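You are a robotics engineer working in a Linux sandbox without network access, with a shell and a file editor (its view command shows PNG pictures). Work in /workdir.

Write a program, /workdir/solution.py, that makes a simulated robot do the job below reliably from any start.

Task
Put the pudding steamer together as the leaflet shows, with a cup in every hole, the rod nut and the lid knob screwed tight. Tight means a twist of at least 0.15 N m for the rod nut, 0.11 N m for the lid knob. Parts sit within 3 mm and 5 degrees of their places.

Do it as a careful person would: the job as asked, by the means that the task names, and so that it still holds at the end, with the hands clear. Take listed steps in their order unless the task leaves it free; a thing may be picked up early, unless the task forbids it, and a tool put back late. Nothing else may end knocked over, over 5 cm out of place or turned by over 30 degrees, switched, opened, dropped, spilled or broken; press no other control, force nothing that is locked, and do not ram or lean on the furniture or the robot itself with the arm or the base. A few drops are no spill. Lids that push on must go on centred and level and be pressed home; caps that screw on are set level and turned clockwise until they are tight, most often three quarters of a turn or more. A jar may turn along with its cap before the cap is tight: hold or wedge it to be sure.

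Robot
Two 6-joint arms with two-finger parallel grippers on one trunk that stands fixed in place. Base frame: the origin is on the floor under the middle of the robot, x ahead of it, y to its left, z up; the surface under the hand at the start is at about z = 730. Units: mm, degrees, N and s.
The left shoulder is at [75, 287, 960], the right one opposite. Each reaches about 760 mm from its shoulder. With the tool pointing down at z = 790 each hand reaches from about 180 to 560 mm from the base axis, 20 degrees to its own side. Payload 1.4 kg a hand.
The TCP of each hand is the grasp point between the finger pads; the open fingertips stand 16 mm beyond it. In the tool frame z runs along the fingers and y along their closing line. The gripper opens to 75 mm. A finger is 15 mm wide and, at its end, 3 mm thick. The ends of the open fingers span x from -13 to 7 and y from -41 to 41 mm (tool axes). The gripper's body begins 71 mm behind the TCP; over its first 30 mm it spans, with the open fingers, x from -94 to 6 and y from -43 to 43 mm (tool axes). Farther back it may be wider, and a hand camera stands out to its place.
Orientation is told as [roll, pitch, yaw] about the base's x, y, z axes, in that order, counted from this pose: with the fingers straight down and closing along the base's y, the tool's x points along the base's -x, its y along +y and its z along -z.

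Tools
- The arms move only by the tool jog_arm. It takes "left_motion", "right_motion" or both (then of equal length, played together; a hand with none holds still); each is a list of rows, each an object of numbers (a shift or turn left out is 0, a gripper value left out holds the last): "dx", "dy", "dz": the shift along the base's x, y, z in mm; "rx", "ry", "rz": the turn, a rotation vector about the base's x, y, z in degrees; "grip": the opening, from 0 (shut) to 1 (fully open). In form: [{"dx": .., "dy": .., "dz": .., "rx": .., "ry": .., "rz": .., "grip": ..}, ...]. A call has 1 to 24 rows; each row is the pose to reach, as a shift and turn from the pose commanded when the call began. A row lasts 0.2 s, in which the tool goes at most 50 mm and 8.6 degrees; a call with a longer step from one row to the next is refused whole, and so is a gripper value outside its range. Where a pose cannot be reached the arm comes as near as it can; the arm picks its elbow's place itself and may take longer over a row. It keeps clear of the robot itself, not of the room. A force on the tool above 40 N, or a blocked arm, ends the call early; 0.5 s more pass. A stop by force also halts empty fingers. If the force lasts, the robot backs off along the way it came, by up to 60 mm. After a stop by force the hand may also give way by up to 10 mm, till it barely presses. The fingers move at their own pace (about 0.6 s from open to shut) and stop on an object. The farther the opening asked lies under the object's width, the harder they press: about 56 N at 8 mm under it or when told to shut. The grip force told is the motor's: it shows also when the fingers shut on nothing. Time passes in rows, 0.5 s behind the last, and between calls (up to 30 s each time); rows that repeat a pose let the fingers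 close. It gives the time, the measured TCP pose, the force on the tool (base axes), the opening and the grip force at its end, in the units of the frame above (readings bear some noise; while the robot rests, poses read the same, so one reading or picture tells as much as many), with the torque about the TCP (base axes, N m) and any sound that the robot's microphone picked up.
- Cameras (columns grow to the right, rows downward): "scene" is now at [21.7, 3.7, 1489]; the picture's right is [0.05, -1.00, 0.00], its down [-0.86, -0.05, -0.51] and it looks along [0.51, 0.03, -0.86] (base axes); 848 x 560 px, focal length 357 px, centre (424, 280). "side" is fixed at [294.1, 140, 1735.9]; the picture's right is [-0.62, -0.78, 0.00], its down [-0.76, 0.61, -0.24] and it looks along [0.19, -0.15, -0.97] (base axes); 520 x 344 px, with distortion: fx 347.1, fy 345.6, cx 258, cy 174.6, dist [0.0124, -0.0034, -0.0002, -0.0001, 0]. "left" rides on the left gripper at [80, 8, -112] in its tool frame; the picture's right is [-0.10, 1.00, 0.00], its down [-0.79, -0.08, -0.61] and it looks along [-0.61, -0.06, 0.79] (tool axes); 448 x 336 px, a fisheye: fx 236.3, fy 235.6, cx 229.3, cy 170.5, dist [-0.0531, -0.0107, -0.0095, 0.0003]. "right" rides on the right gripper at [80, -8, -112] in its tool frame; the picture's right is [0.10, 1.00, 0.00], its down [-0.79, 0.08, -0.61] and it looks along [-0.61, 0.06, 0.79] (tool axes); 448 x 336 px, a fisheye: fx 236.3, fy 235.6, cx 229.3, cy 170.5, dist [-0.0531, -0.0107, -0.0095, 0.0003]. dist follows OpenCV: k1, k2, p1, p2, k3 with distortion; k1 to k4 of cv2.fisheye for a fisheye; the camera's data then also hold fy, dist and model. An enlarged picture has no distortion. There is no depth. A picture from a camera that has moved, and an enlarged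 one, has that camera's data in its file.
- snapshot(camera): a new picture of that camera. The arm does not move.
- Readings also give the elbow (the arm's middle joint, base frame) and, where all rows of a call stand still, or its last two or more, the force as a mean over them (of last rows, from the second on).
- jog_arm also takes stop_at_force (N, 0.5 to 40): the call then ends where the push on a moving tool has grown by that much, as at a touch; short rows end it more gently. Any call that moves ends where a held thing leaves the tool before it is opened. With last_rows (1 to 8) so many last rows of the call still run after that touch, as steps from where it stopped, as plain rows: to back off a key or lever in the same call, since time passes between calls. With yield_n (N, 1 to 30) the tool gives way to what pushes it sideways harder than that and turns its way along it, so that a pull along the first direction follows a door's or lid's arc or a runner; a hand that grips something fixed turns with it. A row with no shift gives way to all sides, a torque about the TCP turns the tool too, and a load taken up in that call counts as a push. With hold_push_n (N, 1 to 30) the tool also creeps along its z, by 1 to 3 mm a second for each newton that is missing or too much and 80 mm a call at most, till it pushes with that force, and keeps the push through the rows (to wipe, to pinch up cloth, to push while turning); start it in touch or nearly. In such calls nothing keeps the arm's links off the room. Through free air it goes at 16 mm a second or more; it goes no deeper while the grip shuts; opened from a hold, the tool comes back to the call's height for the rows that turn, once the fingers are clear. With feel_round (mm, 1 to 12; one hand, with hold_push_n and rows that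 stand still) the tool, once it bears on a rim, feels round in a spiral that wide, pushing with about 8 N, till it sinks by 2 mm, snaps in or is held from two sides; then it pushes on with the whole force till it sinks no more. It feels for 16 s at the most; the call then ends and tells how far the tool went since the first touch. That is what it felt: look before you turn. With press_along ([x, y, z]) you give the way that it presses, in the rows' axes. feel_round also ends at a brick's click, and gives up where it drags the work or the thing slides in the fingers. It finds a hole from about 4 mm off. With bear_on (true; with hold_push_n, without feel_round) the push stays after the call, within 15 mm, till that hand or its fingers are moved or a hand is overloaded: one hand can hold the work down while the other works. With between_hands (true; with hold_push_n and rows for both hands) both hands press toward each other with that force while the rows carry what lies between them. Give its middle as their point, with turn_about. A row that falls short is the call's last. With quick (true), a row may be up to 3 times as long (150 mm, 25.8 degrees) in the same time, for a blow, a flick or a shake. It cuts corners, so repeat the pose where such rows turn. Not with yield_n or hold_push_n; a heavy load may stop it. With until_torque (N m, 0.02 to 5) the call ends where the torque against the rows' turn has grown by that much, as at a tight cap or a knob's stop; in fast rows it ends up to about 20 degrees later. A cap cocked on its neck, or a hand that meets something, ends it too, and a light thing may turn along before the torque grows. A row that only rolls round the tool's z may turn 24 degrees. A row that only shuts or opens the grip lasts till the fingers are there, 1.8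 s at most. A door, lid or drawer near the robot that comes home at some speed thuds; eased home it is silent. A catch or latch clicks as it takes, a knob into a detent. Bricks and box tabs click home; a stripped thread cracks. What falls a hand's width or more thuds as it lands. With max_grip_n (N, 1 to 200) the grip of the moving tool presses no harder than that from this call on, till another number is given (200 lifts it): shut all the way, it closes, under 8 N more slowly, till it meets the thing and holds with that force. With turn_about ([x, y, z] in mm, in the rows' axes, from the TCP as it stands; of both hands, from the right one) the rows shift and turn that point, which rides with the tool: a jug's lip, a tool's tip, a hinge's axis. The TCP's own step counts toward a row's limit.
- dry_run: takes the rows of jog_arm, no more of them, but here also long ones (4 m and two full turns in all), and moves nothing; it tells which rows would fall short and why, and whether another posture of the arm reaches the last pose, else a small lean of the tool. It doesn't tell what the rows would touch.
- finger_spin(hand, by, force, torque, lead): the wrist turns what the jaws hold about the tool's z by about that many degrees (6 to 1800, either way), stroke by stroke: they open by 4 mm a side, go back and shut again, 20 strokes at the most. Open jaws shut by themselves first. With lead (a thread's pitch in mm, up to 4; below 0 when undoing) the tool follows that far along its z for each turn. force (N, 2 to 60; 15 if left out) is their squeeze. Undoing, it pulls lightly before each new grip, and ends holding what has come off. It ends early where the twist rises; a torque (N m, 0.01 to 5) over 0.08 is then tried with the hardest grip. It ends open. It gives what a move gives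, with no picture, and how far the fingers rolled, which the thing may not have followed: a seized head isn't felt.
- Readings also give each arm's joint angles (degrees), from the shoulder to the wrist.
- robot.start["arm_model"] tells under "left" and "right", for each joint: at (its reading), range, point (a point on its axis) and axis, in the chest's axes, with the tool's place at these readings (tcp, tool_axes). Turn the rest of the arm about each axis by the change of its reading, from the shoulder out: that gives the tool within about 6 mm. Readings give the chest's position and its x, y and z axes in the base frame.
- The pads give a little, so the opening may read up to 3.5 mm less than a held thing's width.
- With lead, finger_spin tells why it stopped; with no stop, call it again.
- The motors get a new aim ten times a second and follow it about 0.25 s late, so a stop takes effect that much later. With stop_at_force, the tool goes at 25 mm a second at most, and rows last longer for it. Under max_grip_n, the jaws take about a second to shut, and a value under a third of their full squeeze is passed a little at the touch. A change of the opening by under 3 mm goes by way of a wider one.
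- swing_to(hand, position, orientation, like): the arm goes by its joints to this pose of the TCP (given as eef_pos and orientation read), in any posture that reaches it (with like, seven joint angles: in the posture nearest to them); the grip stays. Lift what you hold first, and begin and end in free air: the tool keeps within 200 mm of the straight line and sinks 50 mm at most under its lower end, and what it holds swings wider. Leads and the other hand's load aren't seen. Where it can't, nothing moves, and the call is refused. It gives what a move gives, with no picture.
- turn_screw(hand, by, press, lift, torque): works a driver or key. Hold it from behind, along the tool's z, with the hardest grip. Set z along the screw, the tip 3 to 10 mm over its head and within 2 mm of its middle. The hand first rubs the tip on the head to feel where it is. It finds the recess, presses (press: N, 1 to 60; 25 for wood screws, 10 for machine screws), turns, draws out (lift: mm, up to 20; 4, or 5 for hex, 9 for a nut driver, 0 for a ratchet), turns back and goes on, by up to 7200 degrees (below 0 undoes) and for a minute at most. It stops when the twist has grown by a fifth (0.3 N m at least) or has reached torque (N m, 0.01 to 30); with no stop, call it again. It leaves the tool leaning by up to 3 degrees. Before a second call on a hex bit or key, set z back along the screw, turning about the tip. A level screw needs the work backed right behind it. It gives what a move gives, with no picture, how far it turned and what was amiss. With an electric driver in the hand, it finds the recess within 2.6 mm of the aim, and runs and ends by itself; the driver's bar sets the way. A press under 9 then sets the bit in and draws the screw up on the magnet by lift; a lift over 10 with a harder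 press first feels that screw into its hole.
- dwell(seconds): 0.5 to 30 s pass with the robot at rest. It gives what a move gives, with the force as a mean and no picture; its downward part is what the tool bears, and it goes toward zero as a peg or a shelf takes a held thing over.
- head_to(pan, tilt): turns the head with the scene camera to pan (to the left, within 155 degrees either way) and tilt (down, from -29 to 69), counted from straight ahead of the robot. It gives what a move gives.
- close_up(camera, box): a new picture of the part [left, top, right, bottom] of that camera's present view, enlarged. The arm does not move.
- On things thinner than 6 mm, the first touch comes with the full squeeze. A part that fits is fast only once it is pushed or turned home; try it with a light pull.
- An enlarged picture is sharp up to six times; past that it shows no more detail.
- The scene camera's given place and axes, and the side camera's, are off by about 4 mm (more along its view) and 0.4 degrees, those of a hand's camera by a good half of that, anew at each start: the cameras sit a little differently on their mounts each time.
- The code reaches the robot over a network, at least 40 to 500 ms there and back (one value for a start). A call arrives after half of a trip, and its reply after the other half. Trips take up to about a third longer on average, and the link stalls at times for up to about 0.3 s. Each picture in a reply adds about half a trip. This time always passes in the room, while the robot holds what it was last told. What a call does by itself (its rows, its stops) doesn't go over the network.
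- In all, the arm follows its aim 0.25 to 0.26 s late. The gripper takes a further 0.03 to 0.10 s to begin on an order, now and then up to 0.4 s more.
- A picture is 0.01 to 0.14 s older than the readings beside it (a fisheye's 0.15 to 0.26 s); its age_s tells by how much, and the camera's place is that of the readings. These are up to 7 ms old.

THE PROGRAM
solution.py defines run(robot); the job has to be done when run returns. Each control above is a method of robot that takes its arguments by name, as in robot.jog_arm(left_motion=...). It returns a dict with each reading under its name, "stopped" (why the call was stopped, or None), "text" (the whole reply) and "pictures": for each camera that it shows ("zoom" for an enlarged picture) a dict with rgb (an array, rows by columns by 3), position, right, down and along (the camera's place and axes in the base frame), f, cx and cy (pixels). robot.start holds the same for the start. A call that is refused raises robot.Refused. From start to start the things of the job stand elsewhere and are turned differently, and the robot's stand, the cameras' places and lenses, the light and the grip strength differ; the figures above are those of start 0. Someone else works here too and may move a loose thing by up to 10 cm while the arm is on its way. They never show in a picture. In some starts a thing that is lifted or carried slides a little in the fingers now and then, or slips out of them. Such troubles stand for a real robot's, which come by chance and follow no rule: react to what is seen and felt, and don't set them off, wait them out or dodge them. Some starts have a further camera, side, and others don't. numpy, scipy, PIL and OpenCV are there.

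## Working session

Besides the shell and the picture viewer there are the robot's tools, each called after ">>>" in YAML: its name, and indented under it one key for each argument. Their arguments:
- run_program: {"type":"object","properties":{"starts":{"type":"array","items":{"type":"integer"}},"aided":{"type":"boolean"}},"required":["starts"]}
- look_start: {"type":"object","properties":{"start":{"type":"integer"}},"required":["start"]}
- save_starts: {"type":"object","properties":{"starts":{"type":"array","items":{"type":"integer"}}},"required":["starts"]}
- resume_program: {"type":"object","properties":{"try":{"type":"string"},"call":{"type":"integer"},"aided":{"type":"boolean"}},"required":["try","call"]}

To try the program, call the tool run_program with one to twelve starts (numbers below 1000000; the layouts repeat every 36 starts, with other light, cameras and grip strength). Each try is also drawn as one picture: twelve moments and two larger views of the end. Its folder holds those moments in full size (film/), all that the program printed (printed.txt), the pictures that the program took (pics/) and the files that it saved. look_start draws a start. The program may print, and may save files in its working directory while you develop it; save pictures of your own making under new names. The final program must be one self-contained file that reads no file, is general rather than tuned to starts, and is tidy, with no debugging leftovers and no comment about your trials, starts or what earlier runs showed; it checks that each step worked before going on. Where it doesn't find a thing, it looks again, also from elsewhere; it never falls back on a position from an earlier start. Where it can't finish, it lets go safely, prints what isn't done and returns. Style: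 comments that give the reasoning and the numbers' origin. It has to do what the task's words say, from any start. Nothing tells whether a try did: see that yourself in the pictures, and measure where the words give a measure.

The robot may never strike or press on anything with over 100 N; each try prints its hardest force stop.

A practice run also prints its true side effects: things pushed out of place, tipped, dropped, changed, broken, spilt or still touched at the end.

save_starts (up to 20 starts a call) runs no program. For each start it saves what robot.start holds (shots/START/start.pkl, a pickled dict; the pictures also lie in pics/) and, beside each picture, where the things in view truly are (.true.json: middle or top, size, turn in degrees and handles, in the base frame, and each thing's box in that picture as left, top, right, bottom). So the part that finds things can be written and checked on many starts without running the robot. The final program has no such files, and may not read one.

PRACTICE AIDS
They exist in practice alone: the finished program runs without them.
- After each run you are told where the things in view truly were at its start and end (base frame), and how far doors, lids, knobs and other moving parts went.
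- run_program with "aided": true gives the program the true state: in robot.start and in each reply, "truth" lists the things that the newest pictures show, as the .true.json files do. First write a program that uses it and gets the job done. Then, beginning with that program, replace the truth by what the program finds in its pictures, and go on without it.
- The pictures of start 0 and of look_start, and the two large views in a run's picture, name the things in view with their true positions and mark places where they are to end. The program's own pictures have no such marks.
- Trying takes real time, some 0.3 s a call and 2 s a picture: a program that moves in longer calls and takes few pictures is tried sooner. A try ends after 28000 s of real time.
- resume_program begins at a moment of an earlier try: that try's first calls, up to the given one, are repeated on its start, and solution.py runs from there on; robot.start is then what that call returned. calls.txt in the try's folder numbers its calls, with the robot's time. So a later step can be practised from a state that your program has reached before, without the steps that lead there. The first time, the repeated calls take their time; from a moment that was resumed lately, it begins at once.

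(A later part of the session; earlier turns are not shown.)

```bash
cd /workdir; cat src/s8_hands.py
```

```text
# ======================================================================================
# Picking parts up and putting them down, with a look before each touch and one after it.
# ======================================================================================

# Where a part is tried next when it does not go in: mm along the camera's line of sight, which is
# the least sure, and across it. The chamfers take up about 1.3 mm.
TRIES = [(0, 0), (1.7, 0), (-1.7, 0), (0, 1.7), (0, -1.7), (3.4, 0), (-3.4, 0), (1.7, 1.7), (-1.7, -1.7), (1.7, -1.7), (-1.7, 1.7)]


class Hands:
    def __init__(self, link, scene):
        self.link, self.scene = link, scene
        self.arms = [Arm(link, name) for name in ("left", "right")]
        self.planner = Planner(scene, self.arms)

    # ---- looking ----

    def pictures(self, arm, focus=None):
        """A picture of the hand's camera and, if points are given, an enlarged one that holds them."""
        pictures = [Picture(self.link.snapshot(arm.name))]
        if focus is not None:
            pixels = pictures[0].project(carry(inverse(arm.pose() @ arm.mount), focus))
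            pixels = pixels[pictures[0].inside(pixels, -40)]
            if len(pixels):
                half = np.clip(np.ptp(pixels, axis=0).max() / 2 + 12, 38, 130)
                middle = np.clip((pixels.min(0) + pixels.max(0)) / 2, half, [447 - half, 335 - half])
                pictures.append(Picture(self.link.close_up(arm.name, np.r_[middle - half, middle + half])))
        return pictures

    def find_fingers(self, arm):
        """Measure where the camera sits from the fingers' outline: its given place is off by 2 to 4 mm."""
        tips = carry(arm.pose(), [[5, -50, 16], [5, 50, 16], [5, 0, -25]])
        camera, fingers = Body(arm.mount), Body(np.eye(4), shape=Gripper(arm.opening()))
        fit = Fit(self.pictures(arm, tips), camera, [fingers], [Freedom([camera], [3, 3, 3, 0.25, 0.25, 0.25])])
        if fit.search().refine().support(fingers) < 0.5:
            return False
        arm.mount = fit.pose_of(camera)
        return True

    def locate(self, arm, pictures, freedoms=()):
        """Fit the camera to all known parts, and move those that have a freedom to where they are seen."""
        tool, before, slopes = arm.expect()
        camera = Body(tool @ arm.mount)
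        screens = [Body(tool, shape=Gripper(arm.opening()))]
        if arm.held:
            screens.append(Body(tool @ arm.held.pose, arm.held.name))
        parts = [self.scene.board] + self.scene.parts
        root = np.linalg.cholesky(before)
        fit = Fit(pictures, camera, parts, [Freedom([camera] + screens, root, tool[:3, 3]), *freedoms], screens,
                  [Freedom([part], part.doubt, part.middle()) for part in parts]).search().refine()
        if sum(fit.count(part) for part in parts if fit.support(part) > 0.5) < 40:
            raise Trouble(f"the {arm.name} hand's camera does not show what was expected")
        arm.learn(slopes, before, root @ fit.state[:6], root @ fit.spread[:6, :6] @ root.T)
        for part in parts:
            part.pose = fit.pose_of(part, minor=False)
        return fit

    def look_at(self, arm, part, doubt, play=1.0):
        """See where a part at rest is."""
        freedoms = self.scene.play(play) + [Freedom([part], doubt, part.middle())]
        support = self.locate(arm, self.pictures(arm, part.skin()), freedoms).support(part)
        if support < 0.45:
            raise Trouble(f"the {part.name} is not where it was expected: {support:.0%} of its edges are seen")

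    def inspect_held(self, arm, pictures):
        """Fit the pose of the held part in the tool's axes, searching wider if it has slid in the fingers.
        The lid hangs level from its stud, and its mirroring wall would only mislead about its lean."""
        held, fingers = arm.held, Body(np.eye(4), shape=Gripper(arm.opening()))
        if abs(arm.opening() - HANDLING[held.name].width) > 4.5:
            raise Trouble(f"the {held.name} has left the fingers")
        doubt = np.array([2, 0.7, 2] + ([0.2] * 3 if held.name == "lid" else [1.5, 3, 1.5]))
        fits = []
        for scale in (1, 2.5, 4):
            fits.append(Fit(pictures, Body(arm.mount), [held], [Freedom([held], doubt * [scale, 1, scale, 1, scale, 1], PINCH)], [fingers]))
            if fits[-1].search().refine().support(held) > 0.65:
                break
        fit = max(fits, key=lambda fit: fit.support(held))
        if fit.support(held) < 0.35:
            raise Trouble(f"the {held.name} is not seen in the fingers")
        held.pose = fit.pose_of(held)

    def calibrate(self, arm):
        """Learn an arm's errors from three views of the board, from high above the parts."""
        self.make_way(arm)
        bearing, fingers_found = heading(self.scene.board.place() - arm.shoulder), False
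        for turn_out, reach, rise, aside, pitch in ((15, 340, 185, 0, 5), (5, 420, 175, -25, 25), (0, 370, 160, 35, 20)):
            yaw = bearing + turn_out * arm.side
            place = (arm.shoulder + reach * toward(yaw)) * [1, 1, 0] + (TABLE + rise) * UP
            self.travel(arm, pose(tool_axes(yaw + aside * arm.side, pitch), place), FULL_OPENING)
            fingers_found = fingers_found or self.find_fingers(arm)
            self.locate(arm, self.pictures(arm))
        arm.calibrated = True

    # ---- moving ----

    @staticmethod
    def lifted(arm, tool, height):
        """The pose raised to this height, and drawn in toward the shoulder if it is out of reach there."""
        inward = unit((arm.shoulder - tool[:3, 3]) * [1, 1, 0])
        for draw in range(0, 120, 10):
            raised = shifted(tool, max(0, height - tool[2, 3]) * UP + draw * inward)
            if arm.reaches(raised, margin=1):
                return raised
        return tool

    def travel(self, arm, goal, grip=None):
        """Go up, across and down to the goal, so that the hand and what it holds pass over everything."""
        start = arm.pose()
        hang, reach = (HANDLING[arm.held.name].height + 15, arm.held.shape.radius + 60) if arm.held else (25, 110)
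        height = max(self.scene.highest(start[:3, 3], goal[:3, 3], reach) + hang + 20, min(start[2, 3], goal[2, 3]))
        first, last = self.lifted(arm, start, height), self.lifted(arm, goal, height)
        rising = [joints for joints in map(arm.joints_for, arm.straight(start, first)) if joints is not None] or [arm.target]
        falling = arm.postures([goal] + arm.straight(goal, last))[::-1]
        across = []
        for share in np.linspace(0, 1, 9)[1:-1]:
            joints = rising[-1] + share * (falling[0] - rising[-1])
            raised = arm.joints_for(self.lifted(arm, arm.true_pose(joints), height))
            across.append(joints if raised is None else raised)
        arm.follow(rising + across + falling, 30.0 if arm.held else 45.0, grip)

    def park(self, arm):
        """To the arm's own side, clear of the board and of the head's view."""
        goal = pose(DOWN, [230, 430 * arm.side, 1000])
        if length(arm.pose()[:3, 3] - goal[:3, 3]) > 30:
            self.travel(arm, goal)

    def make_way(self, arm):
        for other in self.arms:
            if other is not arm:
                self.park(other)

    # ---- taking ----

    def approach(self, arm, part, hold):
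        """Bring the open fingers round a part."""
        way, lean = way_off(part), 0 if abs(part.pose[2, 2]) > 0.9999 else 3
        doubt = np.array([2.5, 2.5, 0, lean, lean, 2 + lean])
        if part in self.scene.stack():
            doubt = np.array([0, 0, 1, 0, 0, 0])
        above = (part.skin() @ way).max() - carry(part.pose @ inverse(hold), PINCH) @ way + 16

        def tool(rise):
            return shifted(part.pose @ inverse(hold), rise * way)

        self.make_way(arm)
        self.travel(arm, tool(above + 12), wide_opening(part.name))
        self.look_at(arm, part, doubt, 2)
        for _ in range(3):
            arm.land(tool(above), point=PINCH)
            arm.slide(tool(0), 8.0)
            self.look_at(arm, part, doubt / 2)
            miss = carry(inverse(tool(0)) @ arm.pose(), PINCH) - PINCH
            if (abs(miss) < [3, 4, 3]).all():  # a pad is 10 mm wide at its end, and the fingers centre the part
                return
            arm.slide(tool(above), 8.0)
        raise Trouble(f"the fingers came to rest {length(miss):.0f} mm from their place on the {part.name}")

    @staticmethod
    def pinch(arm, name, squeeze):
        arm.grip(0, squeeze)
        if abs(arm.opening() - HANDLING[name].width) > 4.5:
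            raise Trouble(f"the fingers closed to {arm.opening():.0f} mm on the {name}")

    def pick(self, part, move):
        arm, handling = move.arm, HANDLING[part.name]
        self.approach(arm, part, move.hold)
        self.pinch(arm, part.name, handling.squeeze)
        hold = inverse(arm.pose()) @ part.pose
        arm.held = Body(shifted(hold, [0, -carry(hold, handling.height * UP)[1], 0]), part.name)  # the fingers centre it
        self.scene.parts.remove(part)
        arm.slide(shifted(arm.pose(), 35 * UP), 8.0)
        self.inspect_held(arm, self.pictures(arm, carry(arm.pose(), arm.held.skin())))

    # ---- putting ----

    def let_go(self, arm, rest, opening):
        """Take the push off, open and rise. Returns the part, which should now have this pose."""
        part = Body(rest, arm.held.name)
        arm.slide(arm.pose(), 5.0)
        arm.grip(opening)
        arm.held = None
        self.scene.parts.append(part)
        arm.slide(shifted(arm.pose(), 40 * UP), 8.0)
        return part

    def set_down(self, move):
        """Put the held part on a free spot of the board."""
        arm = move.arm
        goal = move.goal @ inverse(move.hold)
        goal = shifted(goal, (move.goal[2, 3] + (arm.held.shape.skin @ move.goal[2, :3]).min() - carry(goal, arm.held.skin())[:, 2].min()) * UP)
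        self.travel(arm, shifted(goal, 25 * UP))
        self.locate(arm, self.pictures(arm))
        arm.land(shifted(goal, 10 * UP), 2.0, 2)
        arm.slide(shifted(goal, -3 * UP), 5.0)
        part = self.let_go(arm, move.rest, wide_opening(arm.held.name))
        self.look_at(arm, part, [4, 4, 0, 0, 0, 2 if standing(part) else 8])

    def pass_gate(self, arm, aim, top, play, threaded):
        """Lower the held part through a narrow place; aim gives the tool's pose for a shift from the seat.
        Returns the sideways shift with which it went in.

        Where the part is stopped tells how far the camera misjudges distances, and so also how far the aim is off
        along its line of sight. A threaded part sinks by only 4 to 6 mm, so it first taps the thread's end on purpose."""
        sight = aim(np.zeros(3))[:3, :3] @ (arm.held.place() - arm.mount[:3, 3])
        ahead, slope = unit(sight * [1, 1, 0]), length(sight[:2]) / -sight[2]
        error = None
        for forward, aside in [(0, 5.5)] * threaded + TRIES:
            shift = (forward - 0.8 * slope * (error or 0)) * ahead + aside * np.cross(UP, ahead) + (top + (error or 0)) * UP
            arm.land(aim(shift + 4.5 * UP), play, 5, arm.held.place())
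            arm.slide(aim(shift - (7 if aside > 5 else 10) * UP), 5.0)
            height = (carry(arm.pose(), arm.held.place()) - carry(aim(shift), arm.held.place()))[2]
            if aside < 5 and height < (-2.3 if threaded else -4):
                return shift * [1, 1, 0]
            if error is None:
                error = float(np.clip(height, -3.5, 3.5))
            arm.slide(aim(shift + 5 * UP), 5.0)
        raise Trouble(f"the {arm.held.name} does not go into its place")

    def put(self, arm, seat):
        """Bring the held part to its seat, let it go, and see that it sits."""
        held, gates = arm.held, HANDLING[seat.name].gates
        threaded = seat.name in THREADS

        def delivery():
            yaw = self.planner.delivery(arm, held.pose, seat)[1]
            if yaw is None:
                raise Trouble(f"the {seat.name} cannot be brought to its seat as it is held")
            return yaw

        def aim(shift, angle=0):
            return pose(rz(yaw + angle), seat.place() + shift) @ inverse(held.pose)

        def look(play, gate):
            below = carry(pose(place=seat.place() + (gate - 12) * UP), held.shape.skin)
            pictures = self.pictures(arm, np.r_[carry(arm.pose(), held.skin()), below])
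            self.inspect_held(arm, pictures)
            base = self.scene.one(seat.base)
            fit = self.locate(arm, pictures, self.scene.play(play))
            if fit.count(base) > 20 and fit.support(base) < 0.35:
                raise Trouble(f"the {seat.base} is not where it was seen")

        yaw, hover = delivery(), gates[0][0] + HOVER
        self.travel(arm, aim((hover + 12) * UP))
        arm.land(aim(hover * UP), 3.0, 2)
        look(2, gates[0][0])
        if seat.yaws() is not None or not arm.reaches(aim(hover * UP), aim(0 * UP), margin=1):
            yaw = delivery()
        for top, play in gates:
            arm.land(aim((top + 4.5) * UP), 2 * play, 3, held.place())
            look(1, top)
            shift = self.pass_gate(arm, aim, top, play, threaded)
        if threaded:
            height = gates[0][0] - 5
            arm.follow(arm.postures([aim(shift + height * UP, -angle) for angle in np.linspace(0, FIRST_TURN, 10)]),
                       press=THREADS[seat.name].push)
        else:
            height = 0
            arm.slide(aim(shift - 4 * UP), 8.0)
            left = carry(arm.pose(), held.place())[2] - seat.place()[2]
            if left > 4:
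                raise Trouble(f"the {seat.name} is stuck {left:.0f} mm above its seat")
        part = self.let_go(arm, pose(rz(yaw), seat.place() + height * UP), narrow_opening(seat.name))
        self.check_seated(arm, part, seat)

    def check_seated(self, arm, part, seat):
        """See that a part sits level in its seat, and note it as fitted."""
        self.look_at(arm, part, [1.5, 1.5, 1.5, 1, 1, 2])
        height, top = HANDLING[part.name].height, HANDLING[part.name].gates[-1][0]
        off = part.place(height) - seat.place() - height * UP
        if length(off[:2]) > 4 or off[2] > (top - 1 if part.name in THREADS else 3) or lean_of(part.pose) > 4:
            raise Trouble(f"the {part.name} sits {length(off):.0f} mm off its seat and leans by {lean_of(part.pose):.0f} degrees")
        # The pan leaves the footed tier and the lid some play; everything else is centred by what carries it.
        kept = np.array([seat.base == "pan"] * 2 + [part.name in THREADS])
        part.pose = pose(rz(heading(part.pose[:3, 0])), seat.place() + off * kept)
        seat.part, seat.done = part, part.name not in THREADS

    # ---- screwing ----

    def screw(self, seat):
        """Run a threaded part down in clockwise strokes, watching the gap under it close, then tighten it."""
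        part, thread, height = seat.part, THREADS[seat.name], HANDLING[seat.name].height
        arm, pitch, half = self.planner.strokes(part)
        outward = heading(part.place() - arm.shoulder)

        def tool(aside, rise=0):
            return pinching(part.place(height + rise), tool_axes(outward + aside, pitch))

        def arc(start, end, rise=0):
            return arm.postures([tool(aside, rise) for aside in np.linspace(start, end, 2 + int(abs(end - start) / 10))])

        self.approach(arm, part, inverse(tool(half)) @ part.pose)
        advance, gaps, push = thread.pitch * half / 180, [], thread.firm_push
        while len(gaps) < 15 + 10 / advance:
            gaps.append(part.place()[2] - seat.place()[2])
            stalled = len(gaps) > 8 and np.mean(gaps[-8:-5]) - np.mean(gaps[-3:]) < advance
            if stalled and gaps[-1] > 2.5:
                raise Trouble(f"the {seat.name} does not run down its thread, and stands {gaps[-1]:.0f} mm high")
            firm = stalled or gaps[-1] < 1.0
            arm.slide(tool(half))
            self.pinch(arm, seat.name, 200 if firm else 18)
            end, twist = -half, 0
            if firm:
                end, twist = self.tighten(arm, tool, half, push, thread.twist)
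                push = min(push + 3 * (twist > thread.twist / 2), thread.firm_push + 6)
            else:
                arm.follow(arc(half, end), press=thread.push)
            part.pose = shifted(part.pose, -min(advance, max(gaps[-1], 0)) * UP)
            arm.slide(tool(end))
            arm.grip(HANDLING[seat.name].width + 13)
            arm.follow(arc(end, half, 3) + arm.postures([tool(half)]))
            if firm and seat.name == "nut":
                self.scene.find_turn(self.pictures(arm), Body(arm.pose() @ arm.mount), 2)
            self.look_at(arm, part, [0, 0, 1, 0, 0, 0], 1.5 if firm else 1)
            if twist > thread.twist + TWIST_MARGIN and part.place()[2] - seat.place()[2] < 2:
                seat.done = True
                return arm.slide(tool(half, 40), 8.0)
        raise Trouble(f"the {seat.name} does not come tight")

    @staticmethod
    def tighten(arm, tool, half, push, wanted):
        """One stroke in short steps, pressing hard. Returns where it ended, and the twist as a mean over its last four steps."""
        arm.slide(tool(half), press=push)
        twists = [0] * 3
        for aside in np.arange(half - 10, -half - 1, -10):
            arm.follow(arm.postures([tool(aside)]), press=push)
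            twists.append(arm.reading("torque")[2])
            if np.mean(twists[-4:]) > wanted + TWIST_MARGIN:
                break
        return aside, np.mean(twists[-4:])

    # ---- moving the stack ----

    def shift_stack(self, pull):
        """Hold the tiers by the rod or by the nut on it, slide the pan along with them, and set them down in its middle."""
        tier, pan = self.scene.one("footed tier"), self.scene.one("pan")
        handle = next((part for part in self.scene.stack() if part.name == "nut"), tier)
        opening = narrow_opening(handle.name)

        def strain(option):
            tool = handle.pose @ inverse(option[1])
            return max(self.planner.strain(option[0], shifted(tool, share * pull), opening, 40, spare=self.scene.stack()) for share in (0.5, 1))

        _, (arm, hold) = next(self.planner.grips(handle, strain), (0, (None, None)))
        if arm is None:
            raise Trouble("no arm can move the pan")
        self.approach(arm, handle, hold)
        self.pinch(arm, handle.name, HANDLING[handle.name].squeeze)
        if length(pull):
            start = arm.pose()
            try:
                arm.slide(shifted(start, pull), 10.0, press=2)
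            finally:
                for part in self.scene.stack():
                    part.pose = shifted(part.pose, (arm.pose() - start)[:3, 3] * [1, 1, 0])
            arm.slide(arm.pose())
        self.locate(arm, self.pictures(arm, pan.skin()), self.scene.play(3 if length(pull) else 1))
        shift, point = (pan.place() - tier.place()) * [1, 1, 0], carry(inverse(arm.pose()), tier.place())
        tool = shifted(arm.pose(), shift)
        arm.land(shifted(tool, 4 * UP), 0.6, 6, point, 5.0)
        arm.slide(shifted(tool, -2 * UP), 4.0)
        for part in self.scene.load_of(tier):
            part.pose = shifted(part.pose, shift)
        arm.slide(arm.pose())
        arm.grip(opening + 3)
        arm.slide(shifted(tool, 35 * UP), 8.0)
        self.locate(arm, self.pictures(arm, pan.skin()), self.scene.play(1.5))

    # ---- after trouble ----

    def free(self, arm):
        """Leave an arm empty and clear of the parts; what it still holds is put down on the board."""
        held = arm.held
        if held and abs(arm.opening() - HANDLING[held.name].width) < 4.5:
            for move in self.planner.set_downs(arm, held.name, held.pose, self.planner.spots(arm, held.name, [])):
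                return self.set_down(move)
        arm.held = None
        if arm.pose()[2, 3] < TABLE + 190:
            arm.slide(arm.pose())
            arm.grip(min(arm.opening() + 10, 66) if arm.reading("gripper_force") > 3 else arm.opening())
```

```bash
cd /workdir; cat src/s9_job.py; cat dev/aid.py dev/off.py dev/mont.py dev/refit.py dev/sv.py; ls runs shots | head -80
```

```text
# ======================================================================================
# The job: the leaflet's steps, one after the other, with a fresh look after any trouble.
# ======================================================================================

MOST_SETBACKS = 8  # in a row, without a step done in between
OFF_CENTRE = 1.5  # half of the 3 mm allowed


class Job:
    def __init__(self, robot):
        self.link = Link(robot)
        self.scene = Scene(self.link)
        self.hands = Hands(self.link, self.scene)
        self.pulls, self.centrings = 0, 0

    def take_stock(self):
        """Empty and park the hands, and find everything anew."""
        for arm in self.hands.arms:
            self.hands.free(arm)
            self.hands.park(arm)
        if self.scene.camera is None:
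            self.link.call("head_to", pan=0, tilt=55)
        self.scene.survey()
        for arm in self.hands.arms:
            if not arm.calibrated:
                self.hands.calibrate(arm)

    def step(self, seat):
        """Do the next thing that a seat needs."""
        scene, hands = self.scene, self.hands
        if seat.part:
            return hands.screw(seat)
        if seat is scene.seats[1] and self.pulls < 3 and length(hands.planner.pull()):
            self.pulls += 1
            return hands.shift_stack(hands.planner.pull())
        # Turning the nut pushes the tiers about in the pan, and the lid will hide them.
        if seat.name == "lid" and self.centrings < 4 and level_distance(scene.one("footed tier").place(), scene.one("pan").place()) > OFF_CENTRE:
            self.centrings += 1
            return hands.shift_stack(np.zeros(3))
        move, part = hands.planner.choose(seat)
        hands.pick(part, move)
        return hands.put(move.arm, seat) if move.goal is None else hands.set_down(move)

    def run(self):
        setbacks, sure = 0, False
        while setbacks < MOST_SETBACKS:
            try:
                if not sure:
                    self.take_stock()
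                    sure = True
                seat = next((seat for seat in self.scene.seats if not seat.done), None)
                if seat is None:
                    self.take_stock()
                    if all(seat.done for seat in self.scene.seats):
                        return print("The steamer is put together.")
                    continue
                self.step(seat)
                if seat.done:
                    setbacks = 0
            except Trouble as trouble:
                print(f"Setback: {trouble}.")
                setbacks, sure = setbacks + 1, False
        print("Not done: " + ", ".join(seat.name for seat in self.scene.seats if not seat.done) + ".")


def run(robot):
    Job(robot).run()
from lib import *
import lib
def fmt(w):
    if isinstance(w,np.ndarray): return '['+' '.join('%.1f'%x for x in w.ravel())+']'
    if isinstance(w,(float,np.floating)): return '%.2f'%w
    return str(w)
LOG=open('log.txt','w'); TEXT=open('texts.txt','w'); N=[0]; CALLS=[0]; STATE={}
def log(self,*words): LOG.write(f'{CALLS[0]:4d} '+' '.join(map(fmt,words))+'\n'); LOG.flush()
def note(self,what,fit,arm=None):
    N[0]+=1; name=f'{N[0]:03d}_{what}'
    log(self,name,arm.name if arm else '',*(['cam',step_between(fit.camera.pose,fit.pose_of(fit.camera))] if what!='held' else []),*[f'{(p.name or "g")[:4]}:{fit.count(p)}:{fit.support(p):.2f}' for p in fit.parts if fit.count(p)>8])
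    ims=[overlay(fit,k,448/v['picture'].height,r=.9) for k,v in enumerate(fit.views)]
    if ims: Image.fromarray(np.hstack(ims)).save(name+'.jpg',quality=88)
    pickle.dump(dict(what=what,pics=[p.raw for p in fit.pictures],major=fit.major,cam=fit.camera.pose,camfit=fit.pose_of(fit.camera),parts=[(p.name,p.pose,fit.pose_of(p),p.doubt) for p in fit.parts],screens=[(p.name,p.pose,getattr(p.shape,'half',0)) for p in fit.screens],
        freedoms=[([([fit.camera]+fit.parts+fit.screens).index(b) for b in f.bodies if b in [fit.camera]+fit.parts+fit.screens],f.basis,f.pivot) for f in fit.freedoms],truth=STATE.get('truth')),open(name+'.pkl','wb'))
Hands.log=log; Hands.note=note
_pi=Picture.__init__
def pi(self,d): _pi(self,d); self.raw=d
Picture.__init__=pi
_call=Link.call
def call(self,control,**k):
    r=_call(self,control,**k); CALLS[0]+=1
    if r.get('truth'): STATE['truth']=r['truth']; STATE.setdefault('all',{}).update({t['name']:t for t in r['truth']})
    if r.get('stopped') or 'sound' in r.get('text','').lower() or 'hear' in r.get('text','').lower(): log(None,'!!',control,r.get('stopped'),[l for l in r['text'].split('\n') if 'sound' in l.lower() or 'hear' in l.lower()])
    if control=='jog_arm': TEXT.write(f'--- {CALLS[0]} '+' | '.join(l for l in r['text'].split('\n') if not l.startswith(('left_','right_','chest','head','clock')))+'\n'); TEXT.flush()
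    return r
Link.call=call
def truth(*names): return [(t['name'],t['centre'],t['yaw'],t['tilt'],t['foot_top_z']) for t in STATE['truth'] if NAMES.get(t['name']) in names]
def aided_start(robot):
    L=Link(robot); S=Scene(L); S.board=Body(pose(place=[515,-20,742]),'board'); H=Hands(L,S)
    for a in H.arms: H.park(a)
    L.call('head_to',pan=0,tilt=55); L.snapshot('scene'); ps=truth_parts(STATE['truth'])
    S.parts=[p for p in ps if p.name!='board']; pan=S.named('pan')[0]
    bs=[p for p in ps if p.name=='board']; S.board=bs[0] if bs else Body(pose(place=pan.place()-[75,0,0]),'board')
    for a in H.arms:
        H.make_way(a); H.find_fingers(a); c=S.board.place()
        for d,yaw,pitch in (([-120,150,170],0,5),([-60,40,160],-25,25),([-120,60,130],35,20)):
            P=c+np.array(d)*[1,a.side,1]; H.travel(a,pose(tool_axes(heading(P-a.shoulder)+yaw*a.side,pitch),P)); H.locate(a,H.pictures(a))
    return L,S,H
def save(H,S,**k): pickle.dump((S.parts,S.board,S.lifted,[{k:v for k,v in a.__dict__.items() if k!='link'} for a in H.arms],CALLS[0],k),open('state.pkl','wb'))
def restore(robot,folder):
    st=load(f'/workdir/runs/{folder}/state.pkl')
    if len(st)==4: st=(st[0],st[1],[],st[2],st[3],{})
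    L=Link(robot); S=Scene(L); H=Hands.__new__(Hands); H.link,H.scene,H.arms=L,S,[]
    for d in st[3]:
        a=Arm.__new__(Arm); a.__dict__.update(d); a.link=L; H.arms.append(a)
        if 'target' not in d: a.target=a.joints(); a.way=np.zeros(6)
    S.parts,S.board,S.lifted=st[:3]; CALLS[0]=st[4]
    for p in S.parts+[S.board]+[a.held for a in H.arms if a.held]: p.shape=SHAPES[p.name]; p.on=getattr(p,'on',None)
    return L,S,H,st[5]
def head(H,S,name,z=55):
    for a in H.arms: H.park(a)
    p=Picture(H.link.snapshot('scene')); u,v=p.project(carry(inverse(p.pose),S.named('pan')[0].place(z))); d=H.link.close_up('scene',[u-70,v-46,u+70,v+46]); pickle.dump(dict(d,truth=STATE['truth']),open(f'head_{name}.pkl','wb')); Image.fromarray(d['rgb']).save(f'head_{name}.png')
def rest(name,lean,head,xy,ground):
    sh=SHAPES[name]; R=rz(head)@ry(lean); a=np.radians(lean); low=(sh.outline[:,1]*np.cos(a)-sh.outline[:,0]*np.sin(a)).min(); m=R@(UP*sh.height/2)
    return pose(R,[xy[0]-m[0],xy[1]-m[1],ground-low])

MOVES=[]
_send=Arm.send
def send(self,aims,grip=None,**k):
    r=_send(self,aims,grip,**k); MOVES.append(dict(call=CALLS[0],arm=self.name,aim=self.aim,read=self.read(),target=self.target,way=self.way,F=np.array(self.reading('force')),T=np.array(self.reading('torque')),w=self.opening(),by=sys._getframe(2).f_code.co_name,held=self.held and self.held.name)); pickle.dump(MOVES,open('moves.pkl','wb')); return r
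Arm.send=send
from lib import *
class FakeRobot:
    class Refused(Exception): pass
    def __init__(s,k): s.start=load(f'/workdir/shots/{k}/start.pkl')
def offline(k=0):
    L=Link(FakeRobot(k)); S=Scene(L); H=Hands(L,S); return L,S,H
import sys
from PIL import Image, ImageDraw
def mont(files,cols,scale=1.0,out='/tmp/m.png',crop=None):
    ims=[Image.open(f).convert('RGB') for f in files]
    if crop: ims=[i.crop(crop) for i in ims]
    w=int(max(i.width for i in ims)*scale);h=int(max(i.height for i in ims)*scale)
    W=Image.new('RGB',(cols*w,-(-len(ims)//cols)*h))
    for k,(i,f) in enumerate(zip(ims,files)):
        i=i.resize((int(i.width*scale),int(i.height*scale)),Image.LANCZOS); ImageDraw.Draw(i).text((3,3),f.split('/')[-1][:-4],fill=(255,255,0))
        W.paste(i,((k%cols)*w,(k//cols)*h))
    W.save(out)
if __name__=='__main__': mont(sys.argv[3:],int(sys.argv[1]),float(sys.argv[2]))
from lib import *
def bodies(d):
    cam=Body(d['cam']); parts=[Body(p[1],p[0]) for p in d['parts']]
    for b,p in zip(parts,d['parts']): b.doubt=p[3]
    scr=[Body(p[1],p[0]) if p[0] else Body(p[1],shape=Gripper(2*p[2])) for p in d['screens']]
    al=[cam]+parts+scr; fr=[Freedom([al[i] for i in idx],basis,pivot) for idx,basis,pivot in d['freedoms']]
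    return [Picture(p) for p in d['pics']],cam,parts,scr,fr
def tr(d,name): return [p for p in truth_parts(d['truth']) if p.name==name][0]
from lib import *
import glob
def score(found,truth):
    T=[p for p in truth_parts(truth) if p.name!='board']; rows=[]
    for t in T:
        c=[f for f in found if f.name==t.name and length((f.middle()-t.centre)[:2])<25]
        rows.append((t,c[0] if c else None))
    off=np.median([f.middle()-t.centre for t,f in rows if f],axis=0)*[1,1,0]; out=[]
    for t,f in rows:
        if not f: out.append(f'MISSING {t.name}{t.centre}'); continue
        e=f.middle()-t.centre-off; l=lean_of(f.pose); l=min(l,180-l) if t.name=='tube' else l
        if length(e[:2])>2 or abs(e[2])>2 or abs(l-t.tilt)>3 or t.tilt>2: out.append(f'{t.name}{e} lean {l:.0f}/{t.tilt}')
    out+=[f'FALSE {f.name}{f.middle()}' for f in found if f not in [r[1] for r in rows]]
    return off,np.sqrt(np.mean([length((f.middle()-t.centre-off)[:2])**2 for t,f in rows if f])),out
def run(k,verbose=False,cal=True):
    d=load(glob.glob(f'/workdir/runs/*_start{k}/survey.pkl')[0]); w=Picture(d['wide']); m=Picture(dict(d['mosaic'],rgb=d['mosaic']['rgb']*(130/d['mosaic']['rgb'].mean()))); cam=Body(w.pose); S=Scene(None); b=S.board=find_board(w,cam); t0=time.time()
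    f=Fit([m],cam,[b],[Freedom([b],[3,3,0,0,0,.5])]+[Freedom([cam],[0,0,5,.4,.4,0])]*cal).search().refine(); b.pose,cam.pose=f.pose_of(b),f.pose_of(cam)
    V=Survey(S,m,cam,[]); best=[]
    def log(p,*a):
        if a[0]>.4: best.append(f'{p.name[:3]}{a[0]:.2f}')
        if verbose: print('   '*len(a),p.name,p.middle(),round(lean_of(p.pose)),np.array(a))
    V.log=log
    found=V.search([n for n,c in STOCK.items() for _ in range(c)]); off,rms,out=score(found,d['truth'])
    print(k,f'{time.time()-t0:.0f}s',off[:2],f'rms {rms:.1f}',' '.join(best)); print('      ','; '.join(out))
    f=Fit([m],cam,found+[b],[Freedom([cam],[1e-3,0,0,0,0,0])]).refine((2,)); m.rgb=np.uint8(m.rgb.clip(0,255)); return overlay(f,0,1,r=1.3)
if __name__=='__main__':
    for k in sys.argv[1:]: im=run(k,False,not os.environ.get('NOCAL'))
    Image.fromarray(im).save('/tmp/m.png')
runs:
002_start0
003_start0
004_start0
004_start6
005_start6
006_start6
007_start6
008_start6
009_start0
010_start1
010_start10
010_start12
010_start15
010_start16
010_start17
010_start18
010_start19
010_start3
010_start8
011_start10
012_start10
013_start10
014_start10
015_start10
016_start10
017_start10
018_start10
019_start10
020_start10
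021_start10
022_start10
023_start10
024_start10
025_start10
026_start10
027_start10
028_start36
028_start37
028_start39
028_start40
028_start44
028_start46
028_start48
028_start50
028_start51
028_start52
028_start53
028_start55

shots:
0
1
10
11
12
13
14
15
16
17
18
19
2
3
4
5
6
7
8
9
```

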